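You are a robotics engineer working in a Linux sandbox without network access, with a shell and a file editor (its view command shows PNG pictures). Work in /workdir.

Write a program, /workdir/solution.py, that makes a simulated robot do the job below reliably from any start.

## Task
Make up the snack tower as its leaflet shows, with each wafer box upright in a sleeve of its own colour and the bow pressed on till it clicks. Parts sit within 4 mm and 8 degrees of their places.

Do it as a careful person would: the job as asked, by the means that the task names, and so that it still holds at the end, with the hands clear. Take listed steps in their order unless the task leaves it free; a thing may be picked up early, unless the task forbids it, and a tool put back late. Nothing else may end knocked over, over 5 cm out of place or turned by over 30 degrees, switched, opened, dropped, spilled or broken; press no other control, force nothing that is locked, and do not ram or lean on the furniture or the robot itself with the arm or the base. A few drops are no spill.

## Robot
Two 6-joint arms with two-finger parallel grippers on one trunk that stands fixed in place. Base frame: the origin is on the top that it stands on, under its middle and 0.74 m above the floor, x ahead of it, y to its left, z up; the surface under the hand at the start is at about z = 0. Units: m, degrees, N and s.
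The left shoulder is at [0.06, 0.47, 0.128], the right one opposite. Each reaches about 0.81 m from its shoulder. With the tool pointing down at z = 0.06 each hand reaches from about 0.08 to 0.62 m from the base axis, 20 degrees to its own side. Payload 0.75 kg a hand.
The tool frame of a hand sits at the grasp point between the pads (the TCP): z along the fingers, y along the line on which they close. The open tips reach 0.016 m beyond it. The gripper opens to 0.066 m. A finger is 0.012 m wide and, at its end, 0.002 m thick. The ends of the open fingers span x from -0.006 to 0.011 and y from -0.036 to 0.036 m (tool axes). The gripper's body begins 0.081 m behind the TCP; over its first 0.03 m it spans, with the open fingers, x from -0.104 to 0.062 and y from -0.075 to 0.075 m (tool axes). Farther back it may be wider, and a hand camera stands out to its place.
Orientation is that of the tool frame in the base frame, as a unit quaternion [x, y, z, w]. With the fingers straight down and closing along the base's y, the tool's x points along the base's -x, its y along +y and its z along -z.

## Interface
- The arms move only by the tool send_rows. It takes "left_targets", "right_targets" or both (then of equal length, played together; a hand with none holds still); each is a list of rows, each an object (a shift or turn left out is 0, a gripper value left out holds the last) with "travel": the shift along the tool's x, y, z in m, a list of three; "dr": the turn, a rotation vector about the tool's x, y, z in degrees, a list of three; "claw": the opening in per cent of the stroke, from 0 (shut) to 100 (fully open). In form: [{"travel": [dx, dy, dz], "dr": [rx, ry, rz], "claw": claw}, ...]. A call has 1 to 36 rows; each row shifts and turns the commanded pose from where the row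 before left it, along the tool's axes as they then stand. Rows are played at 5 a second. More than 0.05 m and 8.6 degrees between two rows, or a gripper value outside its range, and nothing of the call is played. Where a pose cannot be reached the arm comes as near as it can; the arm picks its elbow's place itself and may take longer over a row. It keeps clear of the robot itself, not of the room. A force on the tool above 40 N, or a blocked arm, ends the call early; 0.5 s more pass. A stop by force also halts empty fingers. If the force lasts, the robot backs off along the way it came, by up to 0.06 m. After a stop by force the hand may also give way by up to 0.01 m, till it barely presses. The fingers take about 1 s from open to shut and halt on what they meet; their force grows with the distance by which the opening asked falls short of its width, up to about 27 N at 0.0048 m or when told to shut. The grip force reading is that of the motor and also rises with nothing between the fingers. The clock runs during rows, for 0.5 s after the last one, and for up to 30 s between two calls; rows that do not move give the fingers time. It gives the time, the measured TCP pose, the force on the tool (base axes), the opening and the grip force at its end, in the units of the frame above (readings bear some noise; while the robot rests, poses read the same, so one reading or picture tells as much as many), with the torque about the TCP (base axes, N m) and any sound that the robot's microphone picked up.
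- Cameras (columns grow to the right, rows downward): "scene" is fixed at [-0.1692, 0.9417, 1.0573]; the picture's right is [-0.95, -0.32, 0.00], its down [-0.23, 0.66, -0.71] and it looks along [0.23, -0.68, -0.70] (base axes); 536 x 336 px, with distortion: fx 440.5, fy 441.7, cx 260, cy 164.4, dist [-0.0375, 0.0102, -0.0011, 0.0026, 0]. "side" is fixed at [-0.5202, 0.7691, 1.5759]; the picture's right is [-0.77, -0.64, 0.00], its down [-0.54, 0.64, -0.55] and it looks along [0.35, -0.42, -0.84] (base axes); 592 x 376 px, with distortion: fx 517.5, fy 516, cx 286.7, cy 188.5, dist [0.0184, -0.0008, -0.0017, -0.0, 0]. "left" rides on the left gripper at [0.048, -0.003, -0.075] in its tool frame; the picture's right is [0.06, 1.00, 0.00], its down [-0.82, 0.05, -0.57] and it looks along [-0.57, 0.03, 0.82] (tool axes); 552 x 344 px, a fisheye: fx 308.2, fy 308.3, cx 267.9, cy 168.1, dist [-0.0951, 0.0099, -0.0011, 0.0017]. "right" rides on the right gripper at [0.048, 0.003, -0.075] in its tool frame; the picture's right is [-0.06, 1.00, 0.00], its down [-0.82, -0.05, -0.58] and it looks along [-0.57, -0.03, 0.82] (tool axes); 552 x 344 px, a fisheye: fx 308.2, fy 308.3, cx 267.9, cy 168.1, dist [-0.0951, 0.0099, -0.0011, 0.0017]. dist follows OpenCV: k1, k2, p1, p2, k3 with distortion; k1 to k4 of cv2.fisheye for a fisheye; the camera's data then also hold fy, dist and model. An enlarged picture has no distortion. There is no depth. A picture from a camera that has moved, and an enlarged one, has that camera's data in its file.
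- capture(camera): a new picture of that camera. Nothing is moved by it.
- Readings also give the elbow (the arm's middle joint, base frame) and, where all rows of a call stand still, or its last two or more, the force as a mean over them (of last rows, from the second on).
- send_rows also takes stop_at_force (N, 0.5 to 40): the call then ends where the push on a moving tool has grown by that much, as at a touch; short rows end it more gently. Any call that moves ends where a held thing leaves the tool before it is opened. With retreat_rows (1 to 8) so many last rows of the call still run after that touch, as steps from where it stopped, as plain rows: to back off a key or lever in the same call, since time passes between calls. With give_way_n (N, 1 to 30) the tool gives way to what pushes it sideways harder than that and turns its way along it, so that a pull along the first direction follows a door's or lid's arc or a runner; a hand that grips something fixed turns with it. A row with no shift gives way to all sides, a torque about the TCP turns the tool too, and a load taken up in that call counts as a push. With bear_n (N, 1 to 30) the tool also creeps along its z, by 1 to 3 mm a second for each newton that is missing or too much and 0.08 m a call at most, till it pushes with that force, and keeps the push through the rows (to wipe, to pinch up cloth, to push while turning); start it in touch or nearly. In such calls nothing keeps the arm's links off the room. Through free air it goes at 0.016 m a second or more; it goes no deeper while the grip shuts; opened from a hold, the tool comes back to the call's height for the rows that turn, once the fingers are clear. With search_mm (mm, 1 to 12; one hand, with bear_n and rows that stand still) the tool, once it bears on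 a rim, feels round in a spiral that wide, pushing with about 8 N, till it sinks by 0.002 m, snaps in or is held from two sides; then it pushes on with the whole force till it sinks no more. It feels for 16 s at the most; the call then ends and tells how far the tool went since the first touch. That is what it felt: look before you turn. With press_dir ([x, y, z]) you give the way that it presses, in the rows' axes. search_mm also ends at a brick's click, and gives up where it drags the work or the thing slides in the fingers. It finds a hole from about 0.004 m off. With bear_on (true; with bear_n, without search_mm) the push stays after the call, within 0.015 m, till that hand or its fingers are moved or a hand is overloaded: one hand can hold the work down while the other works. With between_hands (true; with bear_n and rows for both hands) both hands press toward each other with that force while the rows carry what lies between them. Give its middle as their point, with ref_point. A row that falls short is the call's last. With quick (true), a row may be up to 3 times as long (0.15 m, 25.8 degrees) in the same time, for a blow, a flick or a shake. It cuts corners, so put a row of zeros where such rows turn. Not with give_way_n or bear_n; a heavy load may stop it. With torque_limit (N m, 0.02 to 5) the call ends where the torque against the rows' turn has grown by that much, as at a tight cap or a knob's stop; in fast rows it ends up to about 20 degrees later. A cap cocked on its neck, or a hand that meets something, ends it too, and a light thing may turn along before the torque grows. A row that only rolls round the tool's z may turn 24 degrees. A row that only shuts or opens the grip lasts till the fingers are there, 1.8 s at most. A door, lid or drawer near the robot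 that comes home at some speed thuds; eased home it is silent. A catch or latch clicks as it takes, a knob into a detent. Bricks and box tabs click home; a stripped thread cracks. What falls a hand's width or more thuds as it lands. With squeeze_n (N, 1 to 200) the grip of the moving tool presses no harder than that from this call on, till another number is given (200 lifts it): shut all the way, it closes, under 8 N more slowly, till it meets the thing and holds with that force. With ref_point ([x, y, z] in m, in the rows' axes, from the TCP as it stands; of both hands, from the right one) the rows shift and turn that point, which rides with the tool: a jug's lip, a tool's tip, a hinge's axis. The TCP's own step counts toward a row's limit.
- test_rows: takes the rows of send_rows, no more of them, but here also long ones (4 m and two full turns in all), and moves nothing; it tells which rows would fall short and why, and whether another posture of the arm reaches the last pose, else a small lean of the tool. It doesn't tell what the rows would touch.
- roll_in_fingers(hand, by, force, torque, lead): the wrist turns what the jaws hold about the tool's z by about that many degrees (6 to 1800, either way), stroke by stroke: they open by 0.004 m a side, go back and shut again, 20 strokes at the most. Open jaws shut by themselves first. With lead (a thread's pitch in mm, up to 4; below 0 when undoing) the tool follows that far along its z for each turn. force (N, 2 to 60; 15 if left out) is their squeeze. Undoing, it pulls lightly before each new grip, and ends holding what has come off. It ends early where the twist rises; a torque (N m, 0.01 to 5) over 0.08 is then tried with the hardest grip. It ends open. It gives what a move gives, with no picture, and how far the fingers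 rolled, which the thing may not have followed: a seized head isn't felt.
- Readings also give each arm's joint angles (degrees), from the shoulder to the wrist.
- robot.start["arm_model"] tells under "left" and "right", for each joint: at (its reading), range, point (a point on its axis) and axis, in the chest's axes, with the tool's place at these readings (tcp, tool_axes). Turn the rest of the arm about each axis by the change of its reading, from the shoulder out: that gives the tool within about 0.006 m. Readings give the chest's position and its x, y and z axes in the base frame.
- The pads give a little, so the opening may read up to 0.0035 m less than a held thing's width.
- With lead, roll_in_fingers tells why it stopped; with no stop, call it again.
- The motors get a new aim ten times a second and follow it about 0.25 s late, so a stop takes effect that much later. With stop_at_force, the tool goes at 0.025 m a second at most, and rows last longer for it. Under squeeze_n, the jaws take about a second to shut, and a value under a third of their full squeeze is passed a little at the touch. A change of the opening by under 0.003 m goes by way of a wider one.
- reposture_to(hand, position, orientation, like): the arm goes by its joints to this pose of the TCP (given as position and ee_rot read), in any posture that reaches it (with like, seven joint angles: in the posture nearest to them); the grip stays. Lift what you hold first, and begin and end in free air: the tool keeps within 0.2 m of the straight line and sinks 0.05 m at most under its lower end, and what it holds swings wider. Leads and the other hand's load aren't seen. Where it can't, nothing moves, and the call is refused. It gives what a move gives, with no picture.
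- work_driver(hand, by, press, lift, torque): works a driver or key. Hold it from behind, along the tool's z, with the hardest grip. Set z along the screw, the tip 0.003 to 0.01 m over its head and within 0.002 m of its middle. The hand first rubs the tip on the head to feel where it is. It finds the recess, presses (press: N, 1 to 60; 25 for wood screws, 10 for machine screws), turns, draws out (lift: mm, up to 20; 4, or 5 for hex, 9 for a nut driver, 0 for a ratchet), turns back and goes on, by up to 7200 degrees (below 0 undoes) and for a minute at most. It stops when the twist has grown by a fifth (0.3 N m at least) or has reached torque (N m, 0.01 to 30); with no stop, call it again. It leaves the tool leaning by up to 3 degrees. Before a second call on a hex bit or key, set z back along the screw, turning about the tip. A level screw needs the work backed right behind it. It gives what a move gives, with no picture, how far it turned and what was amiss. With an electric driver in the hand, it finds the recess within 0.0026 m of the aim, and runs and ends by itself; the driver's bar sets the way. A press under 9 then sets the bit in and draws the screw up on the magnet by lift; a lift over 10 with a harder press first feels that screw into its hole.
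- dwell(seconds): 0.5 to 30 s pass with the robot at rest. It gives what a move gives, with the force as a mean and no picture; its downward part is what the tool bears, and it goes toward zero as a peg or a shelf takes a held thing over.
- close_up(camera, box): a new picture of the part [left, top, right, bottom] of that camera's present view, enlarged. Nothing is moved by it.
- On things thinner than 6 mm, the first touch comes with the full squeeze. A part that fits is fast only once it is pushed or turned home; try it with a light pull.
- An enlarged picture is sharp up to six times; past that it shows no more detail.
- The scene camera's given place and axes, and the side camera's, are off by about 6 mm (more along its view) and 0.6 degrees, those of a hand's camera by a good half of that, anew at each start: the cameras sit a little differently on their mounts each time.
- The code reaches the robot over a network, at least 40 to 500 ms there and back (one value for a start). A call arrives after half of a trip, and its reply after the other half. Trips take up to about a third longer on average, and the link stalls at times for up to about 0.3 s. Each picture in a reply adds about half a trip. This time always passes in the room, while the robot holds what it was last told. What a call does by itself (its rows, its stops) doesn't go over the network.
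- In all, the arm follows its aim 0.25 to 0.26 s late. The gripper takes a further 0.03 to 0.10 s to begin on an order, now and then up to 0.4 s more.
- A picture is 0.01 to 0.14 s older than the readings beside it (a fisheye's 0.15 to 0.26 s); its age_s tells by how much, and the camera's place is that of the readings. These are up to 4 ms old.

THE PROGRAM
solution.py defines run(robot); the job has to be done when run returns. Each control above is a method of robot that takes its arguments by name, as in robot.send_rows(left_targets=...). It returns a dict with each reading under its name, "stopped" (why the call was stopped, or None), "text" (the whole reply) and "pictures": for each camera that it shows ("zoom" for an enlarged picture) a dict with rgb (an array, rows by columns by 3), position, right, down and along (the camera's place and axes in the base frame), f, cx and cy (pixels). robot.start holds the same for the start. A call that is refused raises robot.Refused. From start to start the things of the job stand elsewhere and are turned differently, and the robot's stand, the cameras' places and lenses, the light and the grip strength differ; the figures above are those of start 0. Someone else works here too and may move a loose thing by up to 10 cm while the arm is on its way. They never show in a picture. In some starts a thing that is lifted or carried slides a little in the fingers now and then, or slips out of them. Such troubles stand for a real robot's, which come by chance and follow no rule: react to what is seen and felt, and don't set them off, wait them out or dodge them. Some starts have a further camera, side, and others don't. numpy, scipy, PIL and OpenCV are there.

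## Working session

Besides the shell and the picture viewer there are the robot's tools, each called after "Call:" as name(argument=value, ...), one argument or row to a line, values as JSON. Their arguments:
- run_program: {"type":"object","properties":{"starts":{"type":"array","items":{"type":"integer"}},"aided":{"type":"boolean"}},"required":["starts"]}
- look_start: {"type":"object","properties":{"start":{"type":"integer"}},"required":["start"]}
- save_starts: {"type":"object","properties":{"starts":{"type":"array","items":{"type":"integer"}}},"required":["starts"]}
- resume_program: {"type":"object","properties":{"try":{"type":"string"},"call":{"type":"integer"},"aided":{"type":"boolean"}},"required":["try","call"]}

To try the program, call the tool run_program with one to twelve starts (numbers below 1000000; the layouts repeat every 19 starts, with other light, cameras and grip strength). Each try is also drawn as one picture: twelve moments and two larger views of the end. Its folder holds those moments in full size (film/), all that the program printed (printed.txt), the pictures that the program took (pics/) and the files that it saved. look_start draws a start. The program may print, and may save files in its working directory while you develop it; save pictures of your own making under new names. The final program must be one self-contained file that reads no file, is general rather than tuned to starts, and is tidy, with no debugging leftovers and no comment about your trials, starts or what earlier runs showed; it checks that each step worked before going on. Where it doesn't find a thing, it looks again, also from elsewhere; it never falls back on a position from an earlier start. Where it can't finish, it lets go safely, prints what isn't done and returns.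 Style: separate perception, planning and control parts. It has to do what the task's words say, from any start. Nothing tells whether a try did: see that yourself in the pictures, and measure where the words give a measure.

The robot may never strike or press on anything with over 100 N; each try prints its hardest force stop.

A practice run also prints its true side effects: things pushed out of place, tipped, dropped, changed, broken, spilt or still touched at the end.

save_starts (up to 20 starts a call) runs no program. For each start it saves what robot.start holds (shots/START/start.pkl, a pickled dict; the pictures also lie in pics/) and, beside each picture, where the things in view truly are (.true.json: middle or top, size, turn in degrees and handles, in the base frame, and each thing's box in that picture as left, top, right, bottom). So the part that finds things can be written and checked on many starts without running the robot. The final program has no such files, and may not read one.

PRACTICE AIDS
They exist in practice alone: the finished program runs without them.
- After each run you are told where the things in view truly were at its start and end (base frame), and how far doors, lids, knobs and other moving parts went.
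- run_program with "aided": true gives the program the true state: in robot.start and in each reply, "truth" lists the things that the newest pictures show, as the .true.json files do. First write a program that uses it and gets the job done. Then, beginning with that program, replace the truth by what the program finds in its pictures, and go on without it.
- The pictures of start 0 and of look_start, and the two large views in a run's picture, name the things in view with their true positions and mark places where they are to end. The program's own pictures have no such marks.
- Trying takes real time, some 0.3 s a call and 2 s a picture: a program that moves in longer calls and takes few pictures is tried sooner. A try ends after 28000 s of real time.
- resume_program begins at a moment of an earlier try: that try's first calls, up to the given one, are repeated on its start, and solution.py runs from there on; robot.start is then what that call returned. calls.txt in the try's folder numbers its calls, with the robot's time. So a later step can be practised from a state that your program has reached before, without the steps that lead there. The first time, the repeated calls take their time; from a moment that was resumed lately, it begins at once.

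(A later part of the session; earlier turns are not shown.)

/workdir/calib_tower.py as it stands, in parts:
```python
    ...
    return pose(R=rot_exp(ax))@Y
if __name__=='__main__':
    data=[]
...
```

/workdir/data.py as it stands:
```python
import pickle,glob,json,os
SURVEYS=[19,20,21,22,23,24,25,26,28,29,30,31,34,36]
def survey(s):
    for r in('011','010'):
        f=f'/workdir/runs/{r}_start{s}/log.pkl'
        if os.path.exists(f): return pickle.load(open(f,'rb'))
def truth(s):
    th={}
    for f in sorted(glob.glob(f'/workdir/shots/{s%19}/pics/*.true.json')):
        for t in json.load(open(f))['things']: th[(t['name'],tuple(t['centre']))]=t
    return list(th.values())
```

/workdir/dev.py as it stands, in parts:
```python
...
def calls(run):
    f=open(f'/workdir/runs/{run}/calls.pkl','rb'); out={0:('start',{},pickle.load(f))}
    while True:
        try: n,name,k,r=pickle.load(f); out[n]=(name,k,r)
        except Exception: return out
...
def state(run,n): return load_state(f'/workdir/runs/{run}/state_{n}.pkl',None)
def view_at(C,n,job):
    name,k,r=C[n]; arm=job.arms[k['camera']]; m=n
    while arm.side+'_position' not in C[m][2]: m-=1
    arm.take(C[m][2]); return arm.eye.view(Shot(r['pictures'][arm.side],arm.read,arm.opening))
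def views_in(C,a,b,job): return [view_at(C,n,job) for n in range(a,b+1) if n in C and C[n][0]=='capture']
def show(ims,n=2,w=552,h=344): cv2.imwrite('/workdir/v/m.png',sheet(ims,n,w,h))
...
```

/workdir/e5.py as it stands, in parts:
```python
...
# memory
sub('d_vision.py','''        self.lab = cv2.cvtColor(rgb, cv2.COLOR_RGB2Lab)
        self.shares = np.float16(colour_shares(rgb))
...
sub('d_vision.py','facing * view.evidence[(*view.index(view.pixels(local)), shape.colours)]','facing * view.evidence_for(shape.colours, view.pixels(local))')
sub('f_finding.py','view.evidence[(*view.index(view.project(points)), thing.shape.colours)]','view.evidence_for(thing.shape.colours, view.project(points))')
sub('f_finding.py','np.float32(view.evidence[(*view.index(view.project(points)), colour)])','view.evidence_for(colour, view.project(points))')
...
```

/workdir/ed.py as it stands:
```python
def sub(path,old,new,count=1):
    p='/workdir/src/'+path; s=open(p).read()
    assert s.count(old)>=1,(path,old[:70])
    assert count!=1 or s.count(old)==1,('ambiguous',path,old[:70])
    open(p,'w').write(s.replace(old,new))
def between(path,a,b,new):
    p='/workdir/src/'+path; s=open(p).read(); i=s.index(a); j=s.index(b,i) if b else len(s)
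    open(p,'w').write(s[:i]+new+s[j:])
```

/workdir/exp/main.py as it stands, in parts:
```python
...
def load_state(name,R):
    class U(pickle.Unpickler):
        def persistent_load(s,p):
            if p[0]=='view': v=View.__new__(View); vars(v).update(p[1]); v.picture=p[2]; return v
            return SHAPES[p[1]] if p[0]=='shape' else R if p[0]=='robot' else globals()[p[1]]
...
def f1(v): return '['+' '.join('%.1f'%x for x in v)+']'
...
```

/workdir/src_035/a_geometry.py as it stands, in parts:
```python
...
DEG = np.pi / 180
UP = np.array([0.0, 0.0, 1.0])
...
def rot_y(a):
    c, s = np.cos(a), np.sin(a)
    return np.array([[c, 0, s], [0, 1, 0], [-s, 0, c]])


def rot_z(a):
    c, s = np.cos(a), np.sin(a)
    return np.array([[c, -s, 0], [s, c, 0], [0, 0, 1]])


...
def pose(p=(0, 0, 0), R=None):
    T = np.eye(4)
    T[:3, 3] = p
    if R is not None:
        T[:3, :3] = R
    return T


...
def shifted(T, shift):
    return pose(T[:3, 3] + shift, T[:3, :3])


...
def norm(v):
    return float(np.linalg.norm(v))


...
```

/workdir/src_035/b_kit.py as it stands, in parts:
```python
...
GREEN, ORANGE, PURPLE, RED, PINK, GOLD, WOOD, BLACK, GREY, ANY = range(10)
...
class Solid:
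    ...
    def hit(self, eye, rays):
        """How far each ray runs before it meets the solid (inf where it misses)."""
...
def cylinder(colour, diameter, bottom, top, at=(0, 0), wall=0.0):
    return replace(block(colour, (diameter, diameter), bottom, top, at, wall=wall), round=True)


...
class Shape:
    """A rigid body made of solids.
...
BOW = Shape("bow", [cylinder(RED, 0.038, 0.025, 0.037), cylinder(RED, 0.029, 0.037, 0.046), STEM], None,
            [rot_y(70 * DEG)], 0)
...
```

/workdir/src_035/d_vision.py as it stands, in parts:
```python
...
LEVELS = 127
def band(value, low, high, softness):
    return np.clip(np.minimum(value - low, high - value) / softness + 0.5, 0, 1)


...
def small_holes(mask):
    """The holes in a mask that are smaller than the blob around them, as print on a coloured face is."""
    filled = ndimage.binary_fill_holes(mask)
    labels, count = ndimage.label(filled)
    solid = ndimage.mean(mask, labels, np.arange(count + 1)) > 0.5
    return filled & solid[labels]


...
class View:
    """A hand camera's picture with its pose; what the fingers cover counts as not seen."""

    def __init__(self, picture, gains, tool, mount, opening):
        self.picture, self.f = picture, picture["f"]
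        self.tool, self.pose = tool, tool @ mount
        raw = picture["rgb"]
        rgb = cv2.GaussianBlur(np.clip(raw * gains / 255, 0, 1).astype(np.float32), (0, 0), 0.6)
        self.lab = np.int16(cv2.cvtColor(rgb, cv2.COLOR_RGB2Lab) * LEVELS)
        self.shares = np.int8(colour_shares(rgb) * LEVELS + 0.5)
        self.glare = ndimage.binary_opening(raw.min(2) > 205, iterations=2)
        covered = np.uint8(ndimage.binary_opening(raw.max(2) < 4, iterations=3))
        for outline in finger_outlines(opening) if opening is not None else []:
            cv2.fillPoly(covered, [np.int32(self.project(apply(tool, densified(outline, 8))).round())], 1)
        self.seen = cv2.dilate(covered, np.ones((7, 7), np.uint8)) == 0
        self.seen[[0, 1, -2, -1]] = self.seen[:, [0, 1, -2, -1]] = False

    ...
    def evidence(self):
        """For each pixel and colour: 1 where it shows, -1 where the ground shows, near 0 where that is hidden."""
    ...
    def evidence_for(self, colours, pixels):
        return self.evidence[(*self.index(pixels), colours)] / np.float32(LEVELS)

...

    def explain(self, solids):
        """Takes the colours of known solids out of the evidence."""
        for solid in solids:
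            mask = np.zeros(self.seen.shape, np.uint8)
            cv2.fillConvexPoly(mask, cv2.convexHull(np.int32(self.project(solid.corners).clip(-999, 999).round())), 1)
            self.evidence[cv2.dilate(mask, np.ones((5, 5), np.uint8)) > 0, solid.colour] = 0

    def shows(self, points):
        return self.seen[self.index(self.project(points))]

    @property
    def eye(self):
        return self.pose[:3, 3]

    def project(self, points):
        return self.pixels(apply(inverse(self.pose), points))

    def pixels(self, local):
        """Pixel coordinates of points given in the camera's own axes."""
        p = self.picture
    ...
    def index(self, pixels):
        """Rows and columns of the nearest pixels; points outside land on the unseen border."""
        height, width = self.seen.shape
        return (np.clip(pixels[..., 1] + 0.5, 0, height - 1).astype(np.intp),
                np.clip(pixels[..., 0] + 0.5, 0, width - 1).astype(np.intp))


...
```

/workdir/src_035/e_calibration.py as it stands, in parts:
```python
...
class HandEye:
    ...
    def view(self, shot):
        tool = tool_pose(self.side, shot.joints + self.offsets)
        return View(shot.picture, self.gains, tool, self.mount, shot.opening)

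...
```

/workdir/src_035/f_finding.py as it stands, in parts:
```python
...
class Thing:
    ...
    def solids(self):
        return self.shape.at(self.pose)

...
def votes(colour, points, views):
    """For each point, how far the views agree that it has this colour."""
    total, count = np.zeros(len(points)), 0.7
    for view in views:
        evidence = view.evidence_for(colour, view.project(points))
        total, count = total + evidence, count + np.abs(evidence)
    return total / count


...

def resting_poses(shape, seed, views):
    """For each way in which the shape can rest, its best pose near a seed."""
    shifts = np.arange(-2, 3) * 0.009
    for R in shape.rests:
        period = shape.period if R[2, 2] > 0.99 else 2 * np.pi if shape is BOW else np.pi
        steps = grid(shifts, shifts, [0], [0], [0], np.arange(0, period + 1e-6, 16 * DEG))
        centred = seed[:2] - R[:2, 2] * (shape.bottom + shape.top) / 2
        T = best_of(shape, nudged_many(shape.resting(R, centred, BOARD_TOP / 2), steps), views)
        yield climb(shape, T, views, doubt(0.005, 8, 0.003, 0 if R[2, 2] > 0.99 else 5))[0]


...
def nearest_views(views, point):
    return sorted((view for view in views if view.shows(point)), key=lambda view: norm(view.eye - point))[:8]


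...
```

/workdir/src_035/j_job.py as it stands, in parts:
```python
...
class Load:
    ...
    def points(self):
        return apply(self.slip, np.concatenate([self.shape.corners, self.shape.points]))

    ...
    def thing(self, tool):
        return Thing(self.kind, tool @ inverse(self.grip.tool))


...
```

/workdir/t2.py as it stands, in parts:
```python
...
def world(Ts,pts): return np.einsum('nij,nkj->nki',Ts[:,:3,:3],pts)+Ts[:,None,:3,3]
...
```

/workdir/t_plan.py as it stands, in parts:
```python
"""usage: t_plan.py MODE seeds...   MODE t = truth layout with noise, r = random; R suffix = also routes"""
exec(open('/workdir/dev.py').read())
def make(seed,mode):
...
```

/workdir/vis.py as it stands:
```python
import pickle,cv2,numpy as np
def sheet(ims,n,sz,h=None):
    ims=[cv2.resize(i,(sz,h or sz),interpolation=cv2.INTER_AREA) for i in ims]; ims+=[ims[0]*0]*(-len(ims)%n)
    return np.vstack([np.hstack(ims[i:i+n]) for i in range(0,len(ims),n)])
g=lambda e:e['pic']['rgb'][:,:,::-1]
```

View /workdir/v/m.png

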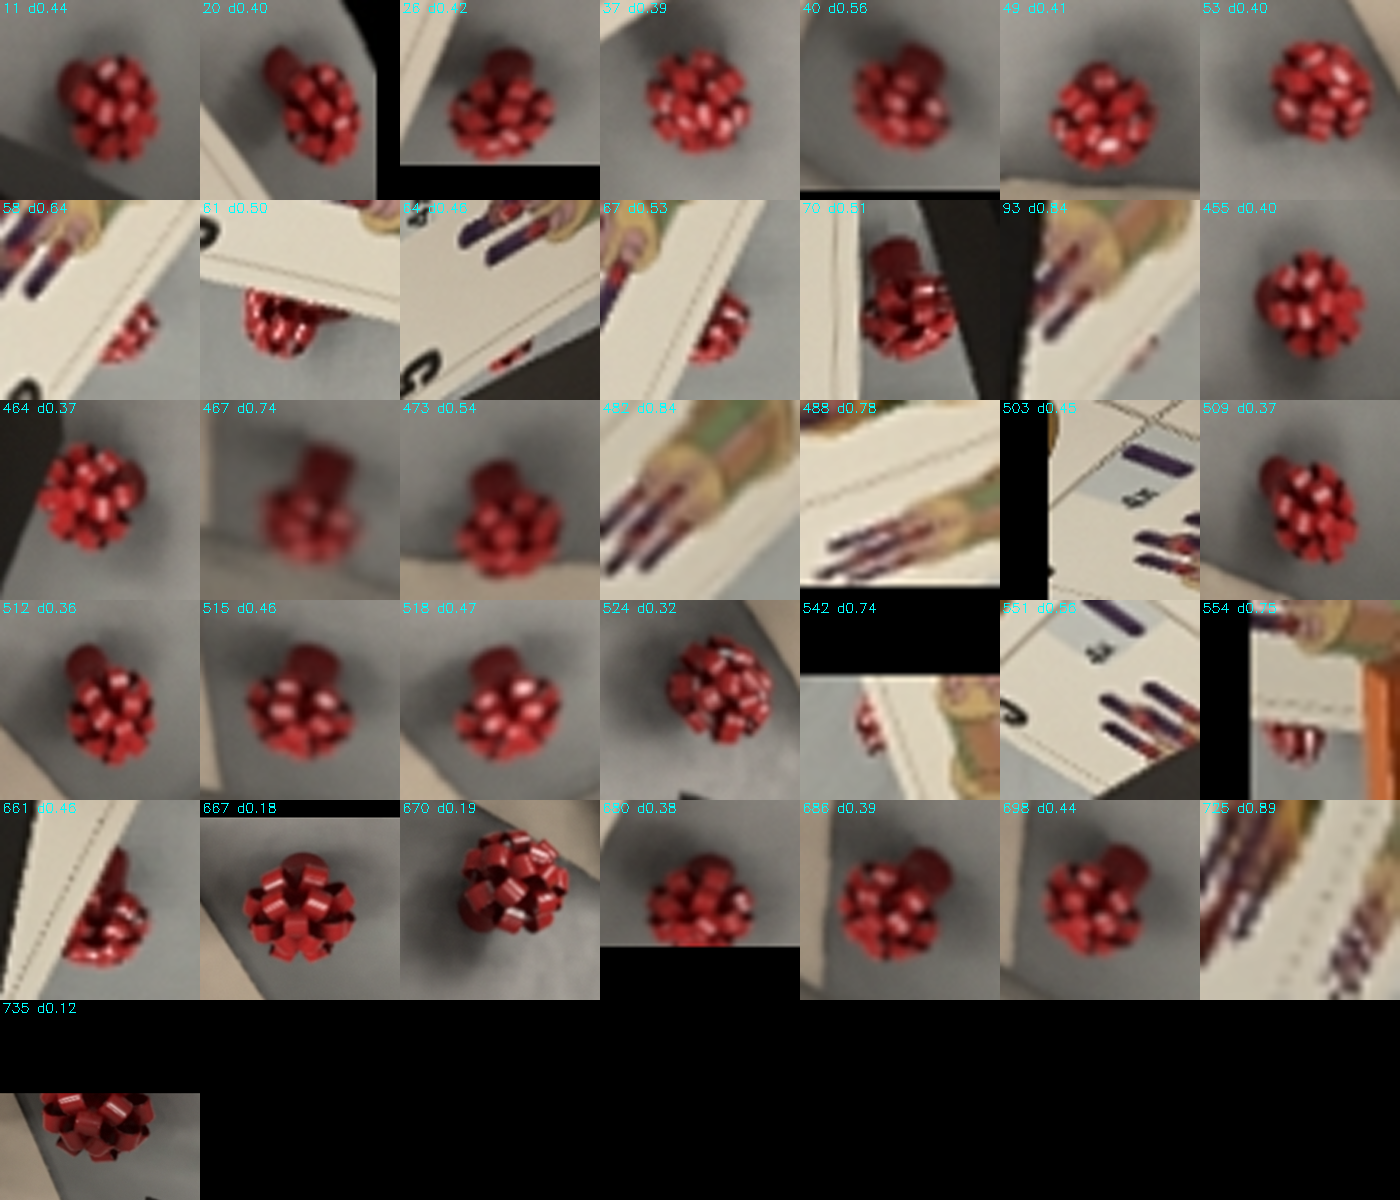

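```bash
cd /workdir; export OMP_NUM_THREADS=1 OPENBLAS_NUM_THREADS=1; cat >> dev.py <<'E'
def crop(v,p,half=0.04,out=200,im=None):
    p=np.array(p); c=v.project(p); r=min(190,max(12,int(half/norm(v.eye-p)*v.f))); im=v.picture['rgb'][:,:,::-1] if im is None else im
    im=cv2.copyMakeBorder(np.ascontiguousarray(im),400,400,400,400,cv2.BORDER_CONSTANT); x,y=int(c[0])+400,int(c[1])+400
    return cv2.resize(im[y-r:y+r,x-r:x+r],(out,out),interpolation=cv2.INTER_CUBIC)
E
cat > t1.py <<'E'
exec(open('/workdir/dev.py').read())
run='036_start146'; C=calls(run); job=state(run,730)
ims=[]
for (a,b),p in (((760,879),[.451,.317,.02]),((926,992),[.222,.352,.022]),((1040,1108),[.095,.09,.022]),((887,913),[.272,.005,.23]),((1003,1025),[.272,.005,.23])):
    p=np.array(p); vs=[(n,view_at(C,n,job)) for n in range(a,b+1) if C[n][0]=='capture']
    vs=sorted([(n,v) for n,v in vs if v.shows(p)],key=lambda e:norm(e[1].eye-p))[:7]
    for n,v in vs:
        im=crop(v,p,.05); cv2.putText(im,'%d d%.2f'%(n,norm(v.eye-p)),(2,12),0,.45,(255,255,0)); ims.append(im)
    ims+=[np.zeros((200,200,3),np.uint8)]*(7-len(vs))
show(ims,7,200,200)
E
python3 t1.py; python3 - <<'E'
import json,glob
seen={}
for f in sorted(glob.glob('/workdir/shots/*/pics/*.true.json')+glob.glob('/workdir/shots/*/*.true.json')):
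    d=json.load(open(f)); d=d if isinstance(d,list) else d.get('things',d)
    for t in d:
        if 'bow' in t['name']: seen[int(f.split('/')[3])]={k:v for k,v in t.items() if k in('centre','size','tilt','yaw')}
for k in sorted(seen): print(k,seen[k])
E
```

```text
0 {'centre': [0.376, 0.02, 0.033], 'size': [0.042, 0.042, 0.047], 'yaw': -171.0, 'tilt': 0}
1 {'centre': [0.373, 0.15, 0.033], 'size': [0.042, 0.042, 0.047], 'yaw': -154.0, 'tilt': 0}
2 {'centre': [0.591, 0.326, 0.024], 'size': [0.042, 0.042, 0.047], 'yaw': 50.0, 'tilt': 0}
3 {'centre': [0.422, -0.052, 0.033], 'size': [0.042, 0.042, 0.047], 'yaw': -2.0, 'tilt': 0}
4 {'centre': [0.267, 0.155, 0.033], 'size': [0.042, 0.042, 0.047], 'yaw': 12.0, 'tilt': 0}
5 {'centre': [0.422, 0.298, 0.024], 'size': [0.042, 0.042, 0.047], 'yaw': 166.0, 'tilt': 0}
6 {'centre': [0.442, 0.114, 0.033], 'size': [0.042, 0.042, 0.047], 'yaw': -91.0, 'tilt': 0}
7 {'centre': [0.248, 0.146, 0.033], 'size': [0.042, 0.042, 0.047], 'yaw': 155.0, 'tilt': 0}
8 {'centre': [0.405, -0.133, 0.033], 'size': [0.042, 0.042, 0.047], 'yaw': -81.0, 'tilt': 0}
9 {'centre': [0.454, 0.278, 0.033], 'size': [0.042, 0.042, 0.047], 'yaw': -90.0, 'tilt': 0}
10 {'centre': [0.433, -0.081, 0.033], 'size': [0.042, 0.042, 0.047], 'yaw': -152.0, 'tilt': 0}
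11 {'centre': [0.285, 0.21, 0.033], 'size': [0.042, 0.042, 0.047], 'yaw': 123.0, 'tilt': 0}
12 {'centre': [0.17, 0.353, 0.024], 'size': [0.042, 0.042, 0.047], 'yaw': 79.0, 'tilt': 0}
13 {'centre': [0.512, 0.224, 0.024], 'size': [0.042, 0.042, 0.047], 'yaw': 90.0, 'tilt': 0}
14 {'centre': [0.045, 0.258, 0.024], 'size': [0.042, 0.042, 0.047], 'yaw': 164.0, 'tilt': 0}
15 {'centre': [0.343, 0.156, 0.033], 'size': [0.042, 0.042, 0.047], 'yaw': -23.0, 'tilt': 0}
16 {'centre': [0.165, -0.14, 0.033], 'size': [0.042, 0.042, 0.047], 'yaw': 178.0, 'tilt': 0}
17 {'centre': [0.421, -0.074, 0.033], 'size': [0.042, 0.042, 0.047], 'yaw': -48.0, 'tilt': 0}
18 {'centre': [0.455, 0.062, 0.033], 'size': [0.042, 0.042, 0.047], 'yaw': 92.0, 'tilt': 0}
```

View /workdir/v/m.png

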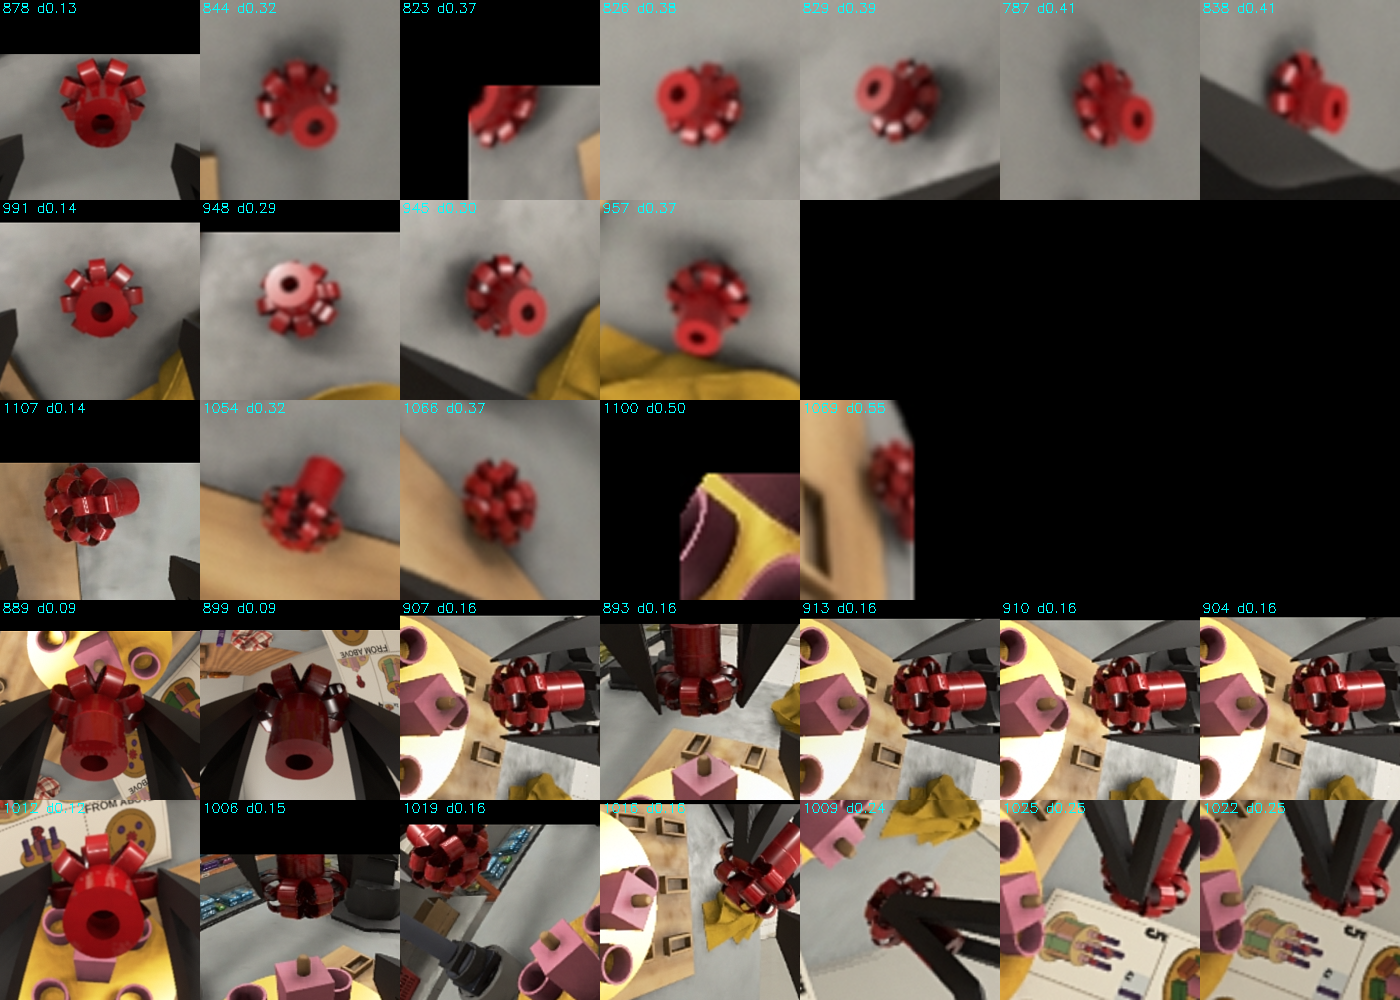

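```bash
cd /workdir; export OMP_NUM_THREADS=1 OPENBLAS_NUM_THREADS=1; ls -d runs/*/calls.pkl | tr '\n' ' '; cat ed.py; cp -r src src_036; python3 - <<'E'
from ed import *
sub('d_vision.py','''        self.tool, self.pose = tool, tool @ mount
''','''        self.tool, self.pose, self.screens = tool, tool @ mount, []
''')
sub('d_vision.py','''    """A hand camera's picture with its pose; what the fingers cover counts as not seen."""''','''    """A hand camera's picture with its pose; what the fingers or the solids in `screens` hide counts as not seen."""''')
between('d_vision.py','''    def explain(self, solids):''','''    @property
    def eye(self):''','''    def cover(self, solids):
        """The pixels that some solids take up."""
        mask = np.zeros(self.seen.shape, np.uint8)
        for solid in solids:
            cv2.fillConvexPoly(mask, cv2.convexHull(np.int32(self.project(solid.corners).clip(-999, 999).round())), 1)
        return mask

    def explain(self, solids):
        """Takes the colours of known solids out of the evidence."""
        for solid in solids:
            self.evidence[cv2.dilate(self.cover([solid]), np.ones((5, 5), np.uint8)) > 0, solid.colour] = 0

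    def shows(self, points):
        shown, rays = self.seen[self.index(self.project(points))], np.atleast_2d(points - self.eye)
        for screen in self.screens:
            shown = shown & (screen.hit(self.eye, rays) > 1).reshape(shown.shape)
        return shown

''')
sub('f_finding.py','''        evidence = view.evidence_for(colour, view.project(points))
        total, count''','''        evidence = view.evidence_for(colour, view.project(points)) * view.shows(points)
        total, count''')
E
sed -n '/def cover/,/def project/p' src/d_vision.py
cat > mkbow.py <<'E'
# collect survey views of the bow with labels
exec(open('/workdir/dev.py').read())
import re,os
out=[]
for d in sorted(glob.glob('/workdir/runs/*/calls.pkl')):
    run=d.split('/')[-2]
    if run[:3] not in sys.argv[1:]: continue
    L=[l for l in open(f'/workdir/runs/{run}/log.txt') if 'take_stock' in l]
    if not L: continue
    C=calls(run); ns=sorted(int(f.split('_')[-1][:-4]) for f in glob.glob(f'/workdir/runs/{run}/state_*.pkl')); job=state(run,ns[0]); p=None
    for l in L:
        n=int(l.split()[0][1:]); m=re.search(r'bo\[(.*?)\](L?)',l)
        if l.strip()[-5]=='1': continue
        if m: p=np.array(m.group(1).split(),float)/1e3
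        if run=='036_start146' and n==819: p=np.array([.451,.317,.02])
        vs=views_in(C,max(1,n-(101 if n<=ns[0] else 58)),n,job)
        for v in vs: v.screens=job.world.leaflet.solids[:1] if job.world.leaflet else []
        vs=nearest_views(vs,p)
        out.append((run,n,p,[(v.picture,job.arms['left'].eye.gains,v.tool,v.pose,v.evidence[...,RED].copy()) for v in vs])); print(run,n,p*1e3,len(vs),flush=True)
pickle.dump(out,open('/workdir/bow_%s.pkl'%sys.argv[1],'wb'))
E
python3 mkbow.py 035 036 032 033 034 | tail -50
```

```text
runs/027_start68/calls.pkl runs/028_start85/calls.pkl runs/030_start117/calls.pkl runs/032_start136/calls.pkl runs/033_start136/calls.pkl runs/034_start136/calls.pkl runs/035_start146/calls.pkl runs/035_start153/calls.pkl runs/035_start155/calls.pkl runs/035_start159/calls.pkl runs/035_start160/calls.pkl runs/035_start162/calls.pkl runs/035_start163/calls.pkl runs/035_start165/calls.pkl runs/035_start166/calls.pkl runs/035_start168/calls.pkl runs/036_start146/calls.pkl runs/036_start165/calls.pkl runs/036_start184/calls.pkl def sub(path,old,new,count=1):
    p='/workdir/src/'+path; s=open(p).read()
    assert s.count(old)>=1,(path,old[:70])
    assert count!=1 or s.count(old)==1,('ambiguous',path,old[:70])
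    open(p,'w').write(s.replace(old,new))
def between(path,a,b,new):
    p='/workdir/src/'+path; s=open(p).read(); i=s.index(a); j=s.index(b,i) if b else len(s)
    open(p,'w').write(s[:i]+new+s[j:])
    def cover(self, solids):
        """The pixels that some solids take up."""
        mask = np.zeros(self.seen.shape, np.uint8)
        for solid in solids:
            cv2.fillConvexPoly(mask, cv2.convexHull(np.int32(self.project(solid.corners).clip(-999, 999).round())), 1)
        return mask

    def explain(self, solids):
        """Takes the colours of known solids out of the evidence."""
        for solid in solids:
            self.evidence[cv2.dilate(self.cover([solid]), np.ones((5, 5), np.uint8)) > 0, solid.colour] = 0

    def shows(self, points):
        shown, rays = self.seen[self.index(self.project(points))], np.atleast_2d(points - self.eye)
        for screen in self.screens:
            shown = shown & (screen.hit(self.eye, rays) > 1).reshape(shown.shape)
        return shown

    @property
    def eye(self):
        return self.pose[:3, 3]

    def project(self, points):
def coverage(shape, poses, views):
    """For each pose: the evidence for the shape's colours over its outline, and the area that tells anything."""
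    gain, area = np.zeros(len(poses)), np.zeros(len(poses))
    points, normals = np.float32(shape.points), np.float32(shape.normals)
    for view in views:
        M = np.float32(inverse(view.pose) @ poses)
        local = points @ M[:, :3, :3].transpose(0, 2, 1) + M[:, None, :3, 3]
        eye = -np.einsum("nij,ni->nj", M[:, :3, :3], M[:, :3, 3])
        facing = np.maximum(eye @ normals.T - (points * normals).sum(1), 0) / np.linalg.norm(eye, axis=1)[:, None]
        evidence = facing * view.evidence_for(shape.colours, view.pixels(local))
        gain, area = gain + evidence.sum(1), area + np.abs(evidence).sum(1)
    return gain, area


def nudged_many(T, steps):
    poses = np.tile(T, (len(steps), 1, 1))
    poses[:, :3, 3] += steps[:, :3]
    poses[:, :3, :3] = Rotation.from_rotvec(steps[:, 3:]).as_matrix() @ T[:3, :3]
    return poses


def climb(shape, T, views, spread, rounds=6, count=60):
    """Improves a pose by random search on its coverage; gives the pose and that coverage."""
    for scale in np.geomspace(1, 0.2, rounds):
        steps = RANDOM.normal(size=(count, 6)) * spread * scale
        steps[0] = 0
        order = np.argsort(-coverage(shape, nudged_many(T, steps), views)[0])
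        poses = nudged_many(T, np.array([steps[order[0]], steps[order[:count // 10]].mean(0)]))
        gains = coverage(shape, poses, views)[0]
        T = poses[gains.argmax()]
    return T, gains.max()


def level_poses(xs, ys, z, yaws):
    steps = grid(xs, ys, [z], [0], [0], yaws)
    return nudged_many(np.eye(4), steps)


def ranked(shape, poses, views):
    """The poses in the order of their coverage, the best first."""
    gains = np.concatenate([coverage(shape, part, views)[0] for part in np.array_split(poses, len(poses) // 400 + 1)])
    return poses[np.argsort(-gains)]


def best_of(shape, poses, views):
    return ranked(shape, poses, views)[0]
035_start146 102 [511.7 219.3  23. ] 8
035_start153 98 [377.8 149.2  32. ] 8
035_start155 102 [424.6 -53.3  32. ] 8
035_start159 96 [245.2 144.9  32. ] 8
035_start160 96 [ 405.6 -133.2   32. ] 8
035_start160 417 [ 405.2 -134.3   32. ] 8
035_start162 102 [438.3 -77.1  32. ] 8
035_start162 446 [437.8 -76.6  32. ] 8
035_start163 96 [284.1 212.8  32. ] 8
035_start165 102 [511.  219.1  23. ] 8
035_start166 99 [ 45.2 255.7  23. ] 8
035_start168 174 [ 168.5 -140.2   32. ] 8
035_start168 528 [ 167.4 -139.1   32. ] 8
036_start146 102 [511.2 219.9  23. ] 8
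036_start146 505 [511.2 219.9  23. ] 4
036_start146 559 [518.6 221.1  19.9] 5
036_start146 730 [505.8 222.1  27.6] 3
036_start146 819 [451. 317.  20.] 5
036_start146 873 [450.8 316.7  13.6] 8
036_start146 986 [222.4 352.1  23. ] 4
036_start146 1102 [98.4 89.7 23. ] 4
036_start165 102 [511.3 218.7  23. ] 8
036_start184 102 [510.9 219.8  23. ] 8
```

```bash
cd /workdir; export OMP_NUM_THREADS=1 OPENBLAS_NUM_THREADS=1; sed -i "s/v=View.__new__(View); vars/v=View.__new__(View); v.screens=[]; vars/" exp/main.py
cat > t_bow.py <<'E'
exec(open('/workdir/dev.py').read())
def mk(e):
    v=View.__new__(View); v.picture,_,v.tool,v.pose,ev=e; v.f=v.picture['f']; v.seen=np.ones(ev.shape,bool); v.screens=[]
    E=np.zeros((*ev.shape,10),np.int8); E[...,RED]=ev; vars(v)['evidence']=E; return v
ATT=[(0,0),(180,0)]+[(t,y) for t in (25,50,70,90,120,150) for y in range(0,360,15)]
def outline_match(thing, view):
    grain = norm(view.eye - thing.middle) / view.f
    slack, mask = int(0.018 / grain), view.cover(thing.solids)
    left, top, width, height = cv2.boundingRect(mask)
    around_it = np.pad(view.evidence[..., thing.shape.colour], slack)[top:top + height + 2 * slack, left:left + width + 2 * slack]
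    gains = cv2.matchTemplate(np.float32(around_it), np.float32(mask[top:top + height, left:left + width]), cv2.TM_CCORR)
    _, gain, _, shift = cv2.minMaxLoc(gains)
    return gain / LEVELS * grain ** 2, *(view.project(thing.middle) + shift - slack)
if __name__=='__main__':
  ims=[]
  for run,n,p,es in pickle.load(open(sys.argv[1],'rb')):
    vs=[mk(e) for e in es]; t=time.time()
    opts=[Thing(BOW,pose(p,rot_z(y*DEG)@rot_y(tl*DEG))@pose(-UP*.023)) for tl,y in ATT]
    M=np.array([[outline_match(o,v) for v in vs] for o in opts]); S=M[...,0].mean(1)*1e6; b=S.argmax()
    q=least_squares(lambda x:np.ravel([v.project(x) for v in vs]-M[b,:,1:]),p).x
    print(run,n,len(vs),ATT[b],' '.join('%d:%.0f'%(tl,max(s for s,a in zip(S,ATT) if a[0]==tl)) for tl in (0,25,50,70,90,120,150,180)),f1(q*1e3),'%.1fs'%(time.time()-t))
    if run=='036_start146' and n in(505,730,819,986,1102):
        for k in range(4):
            if k>=len(vs): ims+=[np.zeros((160,160,3),np.uint8)]*2; continue
            v=vs[k]; m=v.cover(opts[b].solids); sh=M[b,k,1:]-v.project(p); m=np.roll(m,(round(sh[1]),round(sh[0])),(0,1))
            e=np.repeat((v.evidence[...,RED].astype(int)+128).astype(np.uint8)[...,None],3,2); im=v.picture['rgb'][:,:,::-1].copy()
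            for I in (e,): cv2.drawContours(I,cv2.findContours(m,0,1)[0],-1,(0,0,255))
            ims+=[crop(v,p,.045,160,im),crop(v,p,.045,160,e)]
  if ims: show(ims,8,160,160)
E
python3 t_bow.py bow_035.pkl
```

```text
035_start146 102 8 (25, 195) 0:638 25:664 50:627 70:597 90:573 120:627 150:663 180:615 [513.7 221.4 24.0] 0.9s
035_start153 98 8 (0, 0) 0:827 25:824 50:795 70:757 90:726 120:770 150:813 180:780 [377.9 149.1 30.5] 0.9s
035_start155 102 8 (150, 0) 0:843 25:887 50:872 70:804 90:749 120:864 150:895 180:760 [420.4 -53.1 40.8] 0.9s
035_start159 96 8 (25, 270) 0:752 25:757 50:701 70:638 90:632 120:662 150:749 180:737 [245.9 148.2 33.0] 0.9s
035_start160 96 8 (0, 0) 0:775 25:770 50:742 70:700 90:658 120:711 150:744 180:713 [406.2 -133.9 30.3] 0.9s
035_start160 417 8 (25, 240) 0:709 25:713 50:688 70:646 90:624 120:679 150:701 180:666 [407.0 -133.1 32.5] 0.9s
035_start162 102 8 (25, 150) 0:831 25:858 50:832 70:796 90:737 120:810 150:844 180:745 [440.3 -78.3 30.8] 0.9s
035_start162 446 8 (0, 0) 0:710 25:697 50:677 70:648 90:626 120:663 150:691 180:662 [437.5 -77.1 34.3] 0.8s
035_start163 96 8 (150, 45) 0:846 25:872 50:836 70:760 90:705 120:775 150:872 180:814 [282.5 211.0 40.8] 0.9s
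035_start165 102 8 (25, 210) 0:729 25:753 50:729 70:682 90:665 120:715 150:747 180:688 [513.3 222.2 23.1] 0.8s
035_start166 99 8 (150, 135) 0:553 25:548 50:506 70:473 90:450 120:477 150:555 180:531 [45.5 255.3 28.7] 0.8s
035_start168 174 8 (0, 0) 0:819 25:805 50:735 70:671 90:650 120:705 150:803 180:811 [168.1 -140.1 29.9] 1.0s
035_start168 528 8 (25, 240) 0:531 25:532 50:503 70:478 90:484 120:493 150:501 180:497 [169.3 -137.4 30.4] 0.9s
036_start146 102 8 (150, 15) 0:645 25:663 50:624 70:589 90:577 120:625 150:664 180:610 [507.1 220.0 36.0] 0.8s
036_start146 505 4 (50, 150) 0:662 25:725 50:733 70:695 90:628 120:728 150:713 180:617 [517.6 216.3 23.9] 0.4s
036_start146 559 5 (25, 165) 0:823 25:852 50:830 70:818 90:810 120:815 150:838 180:745 [516.7 219.8 19.9] 0.5s
036_start146 730 3 (25, 150) 0:837 25:887 50:861 70:854 90:826 120:846 150:879 180:786 [515.0 218.6 20.2] 0.3s
036_start146 819 5 (180, 0) 0:612 25:642 50:613 70:575 90:588 120:620 150:637 180:684 [448.1 317.8 29.9] 0.5s
036_start146 873 8 (180, 0) 0:636 25:648 50:624 70:570 90:551 120:594 150:626 180:660 [451.0 317.0 25.8] 0.8s
036_start146 986 4 (180, 0) 0:449 25:431 50:389 70:383 90:356 120:397 150:446 180:520 [220.7 351.5 27.6] 0.5s
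036_start146 1102 4 (50, 345) 0:447 25:494 50:499 70:472 90:443 120:437 150:482 180:463 [94.0 94.6 36.8] 0.4s
036_start165 102 8 (150, 30) 0:716 25:738 50:712 70:672 90:653 120:704 150:741 180:679 [508.1 218.2 34.3] 0.8s
036_start184 102 8 (25, 210) 0:729 25:749 50:726 70:689 90:663 120:720 150:745 180:689 [513.1 222.2 22.8] 0.8s
```

View /workdir/v/m.png

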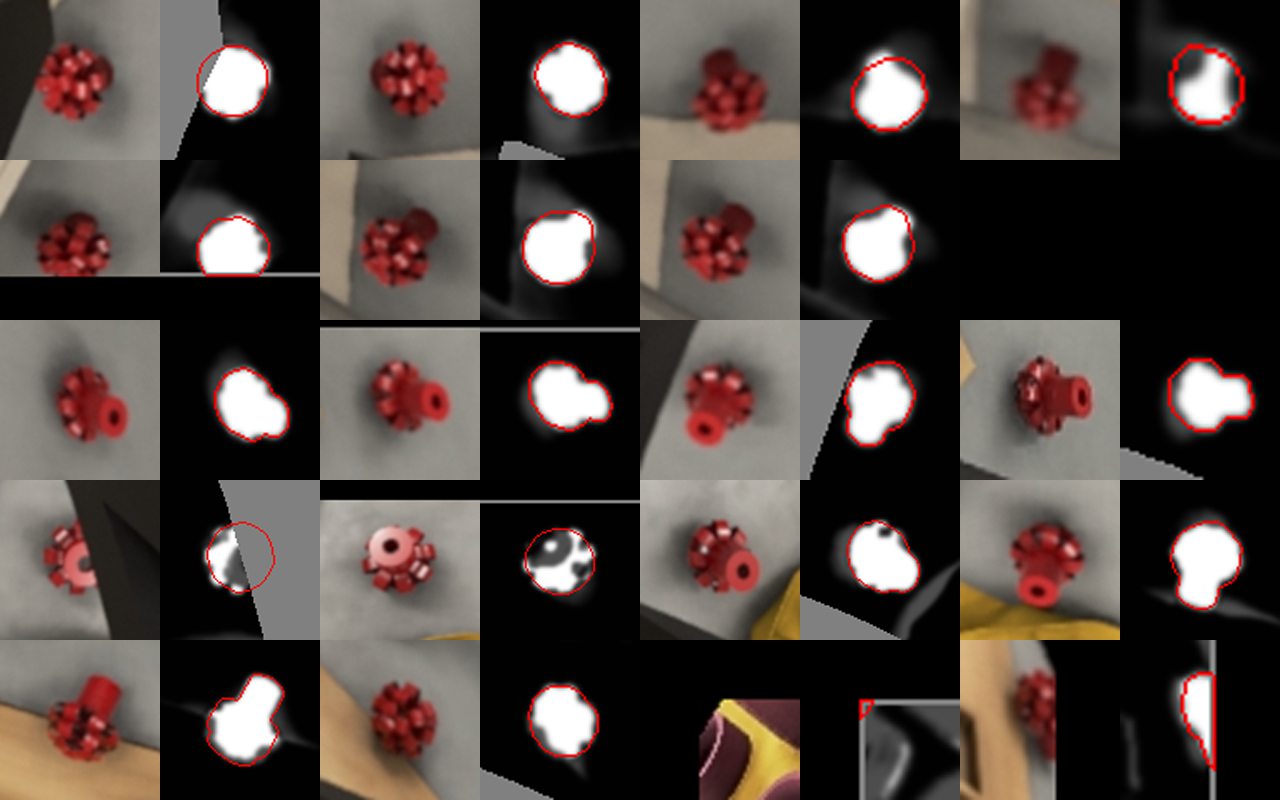

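```bash
cd /workdir; export OMP_NUM_THREADS=1 OPENBLAS_NUM_THREADS=1; sed -i "s/(v.picture,job.arms\['left'\].eye.gains,v.tool/(v.picture,(v.lab,v.seen),v.tool/" mkbow.py; python3 mkbow.py 035 036 >/dev/null
cat > t_bow2.py <<'E'
exec(open('/workdir/dev.py').read())
def mk(e):
    v=View.__new__(View); v.picture,(v.lab,v.seen),v.tool,v.pose,ev=e; v.f=v.picture['f']; v.screens=[]; v.ev=ev/np.float32(127); return v
ATT=[(0,0),(180,0)]+[(t,y) for t in (70,) for y in range(0,360,15)]
def redness(v,th):
    L,a,b=np.float32(v.lab).transpose(2,0,1)/LEVELS
    r=band(np.degrees(np.arctan2(b,a)),10,48,10)*band(a/(L+16),th,9,.15)
    r=cv2.morphologyEx(r,cv2.MORPH_CLOSE,np.ones((5,5),np.uint8)); r=np.maximum(r,ndimage.binary_fill_holes(r>.5))
    return np.float32((2*r-1)*v.seen)
def om(thing, view, ev):
    grain = norm(view.eye - thing.middle) / view.f
    slack, mask = int(0.018 / grain), view.cover(thing.solids)
    left, top, width, height = cv2.boundingRect(mask)
    around_it = np.pad(ev, slack)[top:top + height + 2 * slack, left:left + width + 2 * slack]
    gains = cv2.matchTemplate(around_it, np.float32(mask[top:top + height, left:left + width]), cv2.TM_CCORR)
    _, gain, _, shift = cv2.minMaxLoc(gains)
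    return gain * grain ** 2, *(view.project(thing.middle) + shift - slack)
D=[(run,n,p,[mk(e) for e in es]) for run,n,p,es in pickle.load(open(sys.argv[1],'rb'))]
def label(run,n): return 0 if run!='036_start146' or n<800 else 180 if n<1000 else 70
def shape(d1,z0,z1,d2,z2,ds): return Shape('b',[cylinder(RED,d1,z0,z1),cylinder(RED,d2,z1,z2),cylinder(RED,ds,0,z0)])
for name,S in (('BOW',BOW),('thin',shape(.036,.026,.036,.026,.044,.0205)),('wide',shape(.040,.026,.036,.028,.045,.0215))):
  for th in (None,.15,.22,.3):
    mg=[]
    for run,n,p,vs in D:
        evs=[v.ev if th is None else redness(v,th) for v in vs]
        opts=[Thing(S,pose(p,rot_z(y*DEG)@rot_y(tl*DEG))@pose(-UP*.023)) for tl,y in ATT]
        s=np.array([[om(o,v,e)[0] for v,e in zip(vs,evs)] for o in opts]).mean(1)*1e6; ok=np.array([a[0]==label(run,n) for a in ATT])
        mg.append(s[ok].max()-s[~ok].max())
    print(name,th,' '.join('%4.0f'%m for m in mg))
E
python3 t_bow2.py bow_035.pkl
```

```text
BOW None   23   47   39   16   62   42   35   48   32   41   22    8   34   36  -33    6  -18   73   25   71    9   37   40
BOW 0.15  103  141  149   71  134  135  132  143  106  124   60   78   97  113  101  135   79  203   97   71   25  139  128
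BOW 0.22   88  140  146   72  133  135  122  137  105  118   59   69   88  106   56  128   64  181   93   83   14  127  113
BOW 0.3   65  132  138   64  124  136  113  128  103   95   37   59   76   88    9  101   37  156   85   92   10  100   98
thin None   70   79   63   39  100   81   63   72   61   85   57   53   74   70    6   72   38  107   48   72   27   84   86
thin 0.15  117  157  148   76  158  167  142  157  122  122   42  104  131  118  102   85  102  178   97   39   36  125  123
thin 0.22  118  157  156   78  158  168  144  158  122  134   61  103  135  126   97  108   98  187  105   60   34  134  140
thin 0.3  121  165  157   81  158  171  150  158  126  143   71   99  136  125   64  134   84  202  110   79   32  140  142
wide None   28   61   51    9   68   51   44   52   29   43   26    1   48   33  -23   26   -7   82   28   82   13   43   42
wide 0.15  106  173  144   73  138  153  144  159  113  147   69   79  117  124  107  138   92  226  118  101   14  151  151
wide 0.22   96  170  144   73  134  152  135  153  112  137   53   70  109  113   73  131   81  203  112  109   14  140  128
wide 0.3   72  161  137   64  122  145  127  137  108  109   36   58   93   88   23  110   55  177   99  112    6  105  105
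```

```bash
cd /workdir; export OMP_NUM_THREADS=1 OPENBLAS_NUM_THREADS=1; python3 - <<'E'
from ed import *
sub('f_finding.py','''def resting_poses(shape, seed, views):''','''def redness(view):
    """1 where a view shows red, even in deep shade, and -1 where it shows something else."""
    lightness, a, b = np.float32(view.lab).transpose(2, 0, 1) / LEVELS
    red = band(np.degrees(np.arctan2(b, a)), 10, 48, 10) * band(a / (lightness + 16), 0.17, 9, 0.15)
    red = cv2.morphologyEx(red, cv2.MORPH_CLOSE, np.ones((5, 5), np.uint8))
    return np.float32(2 * np.maximum(red, small_holes(red > 0.5)) - 1) * view.seen


def outline_match(thing, view, evidence):
    """Slides a thing's outline to where it takes in most evidence; gives that as an area, and the middle's pixel."""
    grain, mask = norm(view.eye - thing.middle) / view.f, np.float32(view.cover(thing.solids))
    left, top, width, height = cv2.boundingRect(np.uint8(mask))
    slack = int(0.018 / grain)
    window = np.pad(evidence, slack)[top:top + height + 2 * slack, left:left + width + 2 * slack]
    gains = cv2.matchTemplate(window, mask[top:top + height, left:left + width], cv2.TM_CCORR)
    _, gain, _, shift = cv2.minMaxLoc(gains)
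    return gain * grain ** 2, *(view.project(thing.middle) + shift - slack)


def bow_pose(near, views):
    """The pose of the bow near a point; its outline tells which way the stem points."""
    turns = [(0, 0), (180, 0), *itertools.product((45, 70, 100, 135), range(0, 360, 15))]
    centred = [pose(R=rot_z(yaw * DEG) @ rot_y(tilt * DEG)) @ pose(-UP * BOW.top / 2) for tilt, yaw in turns]
    matches = np.array([[outline_match(Thing(BOW, shifted(T, near)), view, evidence) for T in centred]
                        for view in views for evidence in [redness(view)]])
    best = np.argmax(matches[..., 0].mean(0) * [1 if tilt in (0, 70, 180) else 0.94 for tilt, _ in turns])
    weights, pixels = np.maximum(matches[:, best, :1], 0) / BOW.top ** 2, matches[:, best, 1:]

    def errors(middle):
        return np.r_[np.ravel(weights * ([view.project(middle) for view in views] - pixels)), (middle - near) / 0.02]
    return shifted(centred[best], least_squares(errors, near, loss="soft_l1", x_scale=0.01).x)


def resting_poses(shape, seed, views):''')
E
cat > t_bow3.py <<'E'
exec(open('/workdir/dev.py').read())
def mk(e):
    v=View.__new__(View); v.picture,(v.lab,v.seen),v.tool,v.pose,ev=e; v.f=v.picture['f']; v.screens=[]; return v
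for run,n,p,es in pickle.load(open(sys.argv[1],'rb')):
    vs=[mk(e) for e in es]; s=''; t=time.time()
    for d in ([0,0,0],[.005,-.005,-.012],[-.005,.005,.014]):
        T=bow_pose(p+d,nearest_views(vs,p+d)); s+=' | %3.0f %s'%(np.arccos(T[2,2].clip(-1,1))/DEG,f1(Thing(BOW,T).middle*1e3))
    print(run,n,f1(p*1e3),s,'%.1f'%(time.time()-t))
E
python3 t_bow3.py bow_035.pkl
```

```text
035_start146 102 [511.7 219.3 23.0]  |   0 [510.8 219.5 25.1] |   0 [511.1 219.6 25.3] |   0 [511.1 220.1 26.2] 2.3
035_start153 98 [377.8 149.2 32.0]  |   0 [378.0 149.5 30.5] |   0 [378.2 149.5 30.9] |   0 [377.8 149.3 30.3] 2.1
035_start155 102 [424.6 -53.3 32.0]  |   0 [424.7 -53.0 26.9] |   0 [424.4 -53.1 27.8] |   0 [423.0 -52.4 28.3] 2.2
035_start159 96 [245.2 144.9 32.0]  |   0 [245.4 145.9 30.8] |   0 [245.2 145.6 31.5] |   0 [245.6 145.7 31.4] 2.1
035_start160 96 [405.6 -133.2 32.0]  |   0 [406.4 -133.3 30.8] |   0 [406.0 -133.6 30.5] |   0 [406.1 -133.4 29.9] 2.1
035_start160 417 [405.2 -134.3 32.0]  |   0 [405.3 -134.3 31.1] |   0 [405.6 -134.4 31.3] |   0 [405.3 -134.8 30.8] 2.0
035_start162 102 [438.3 -77.1 32.0]  |   0 [438.6 -77.3 31.7] |   0 [438.8 -77.5 31.3] |   0 [438.1 -76.8 31.4] 2.0
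035_start162 446 [437.8 -76.6 32.0]  |   0 [438.4 -77.2 32.8] |   0 [438.4 -76.9 33.7] |   0 [438.3 -77.2 33.6] 2.0
035_start163 96 [284.1 212.8 32.0]  |   0 [283.3 212.4 30.2] |   0 [283.5 213.0 29.6] |   0 [283.4 212.6 29.6] 2.1
035_start165 102 [511.0 219.1 23.0]  |   0 [511.2 220.0 24.8] |   0 [511.0 219.9 25.1] |   0 [511.1 219.6 25.7] 2.0
035_start166 99 [45.2 255.7 23.0]  |   0 [44.0 256.6 19.9] |   0 [44.6 256.6 21.5] |   0 [44.6 257.3 20.0] 1.8
035_start168 174 [168.5 -140.2 32.0]  |   0 [167.3 -140.1 30.5] |   0 [167.3 -140.2 30.9] |   0 [167.3 -139.8 29.3] 2.1
035_start168 528 [167.4 -139.1 32.0]  |   0 [166.7 -139.5 31.5] |   0 [166.8 -139.3 30.8] |   0 [166.9 -139.7 30.3] 1.8
036_start146 102 [511.2 219.9 23.0]  |   0 [510.9 220.4 25.5] |   0 [510.6 220.1 25.4] |   0 [511.1 220.4 25.5] 2.0
036_start146 505 [511.2 219.9 23.0]  |   0 [510.4 220.8 26.8] |   0 [510.1 220.6 27.4] |   0 [509.0 221.2 28.3] 1.0
036_start146 559 [518.6 221.1 19.9]  |   0 [513.9 221.0 22.0] |   0 [514.0 221.1 21.4] |   0 [512.8 221.0 21.8] 1.3
036_start146 730 [505.8 222.1 27.6]  |   0 [511.0 220.0 23.3] |   0 [510.9 219.6 23.5] |   0 [510.6 220.3 23.1] 0.8
036_start146 819 [451.0 317.0 20.0]  | 180 [448.0 318.3 31.0] | 180 [447.9 318.3 30.5] | 180 [447.7 318.0 31.2] 1.2
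036_start146 873 [450.8 316.7 13.6]  | 180 [450.5 317.6 26.0] | 180 [450.0 316.9 27.2] | 180 [449.8 317.4 27.7] 1.8
036_start146 986 [222.4 352.1 23.0]  | 180 [221.3 352.1 27.4] | 180 [222.2 352.6 26.1] | 180 [220.4 352.6 29.1] 1.0
036_start146 1102 [98.4 89.7 23.0]  |  45 [94.2 92.2 24.0] |  45 [94.0 91.7 22.5] |  45 [94.0 92.7 23.8] 0.9
036_start165 102 [511.3 218.7 23.0]  |   0 [511.1 219.9 24.8] |   0 [511.6 219.8 24.5] |   0 [511.2 219.6 24.5] 1.9
036_start184 102 [510.9 219.8 23.0]  |   0 [511.5 220.0 23.2] |   0 [510.6 219.8 24.9] |   0 [511.1 219.7 25.4] 1.9
```

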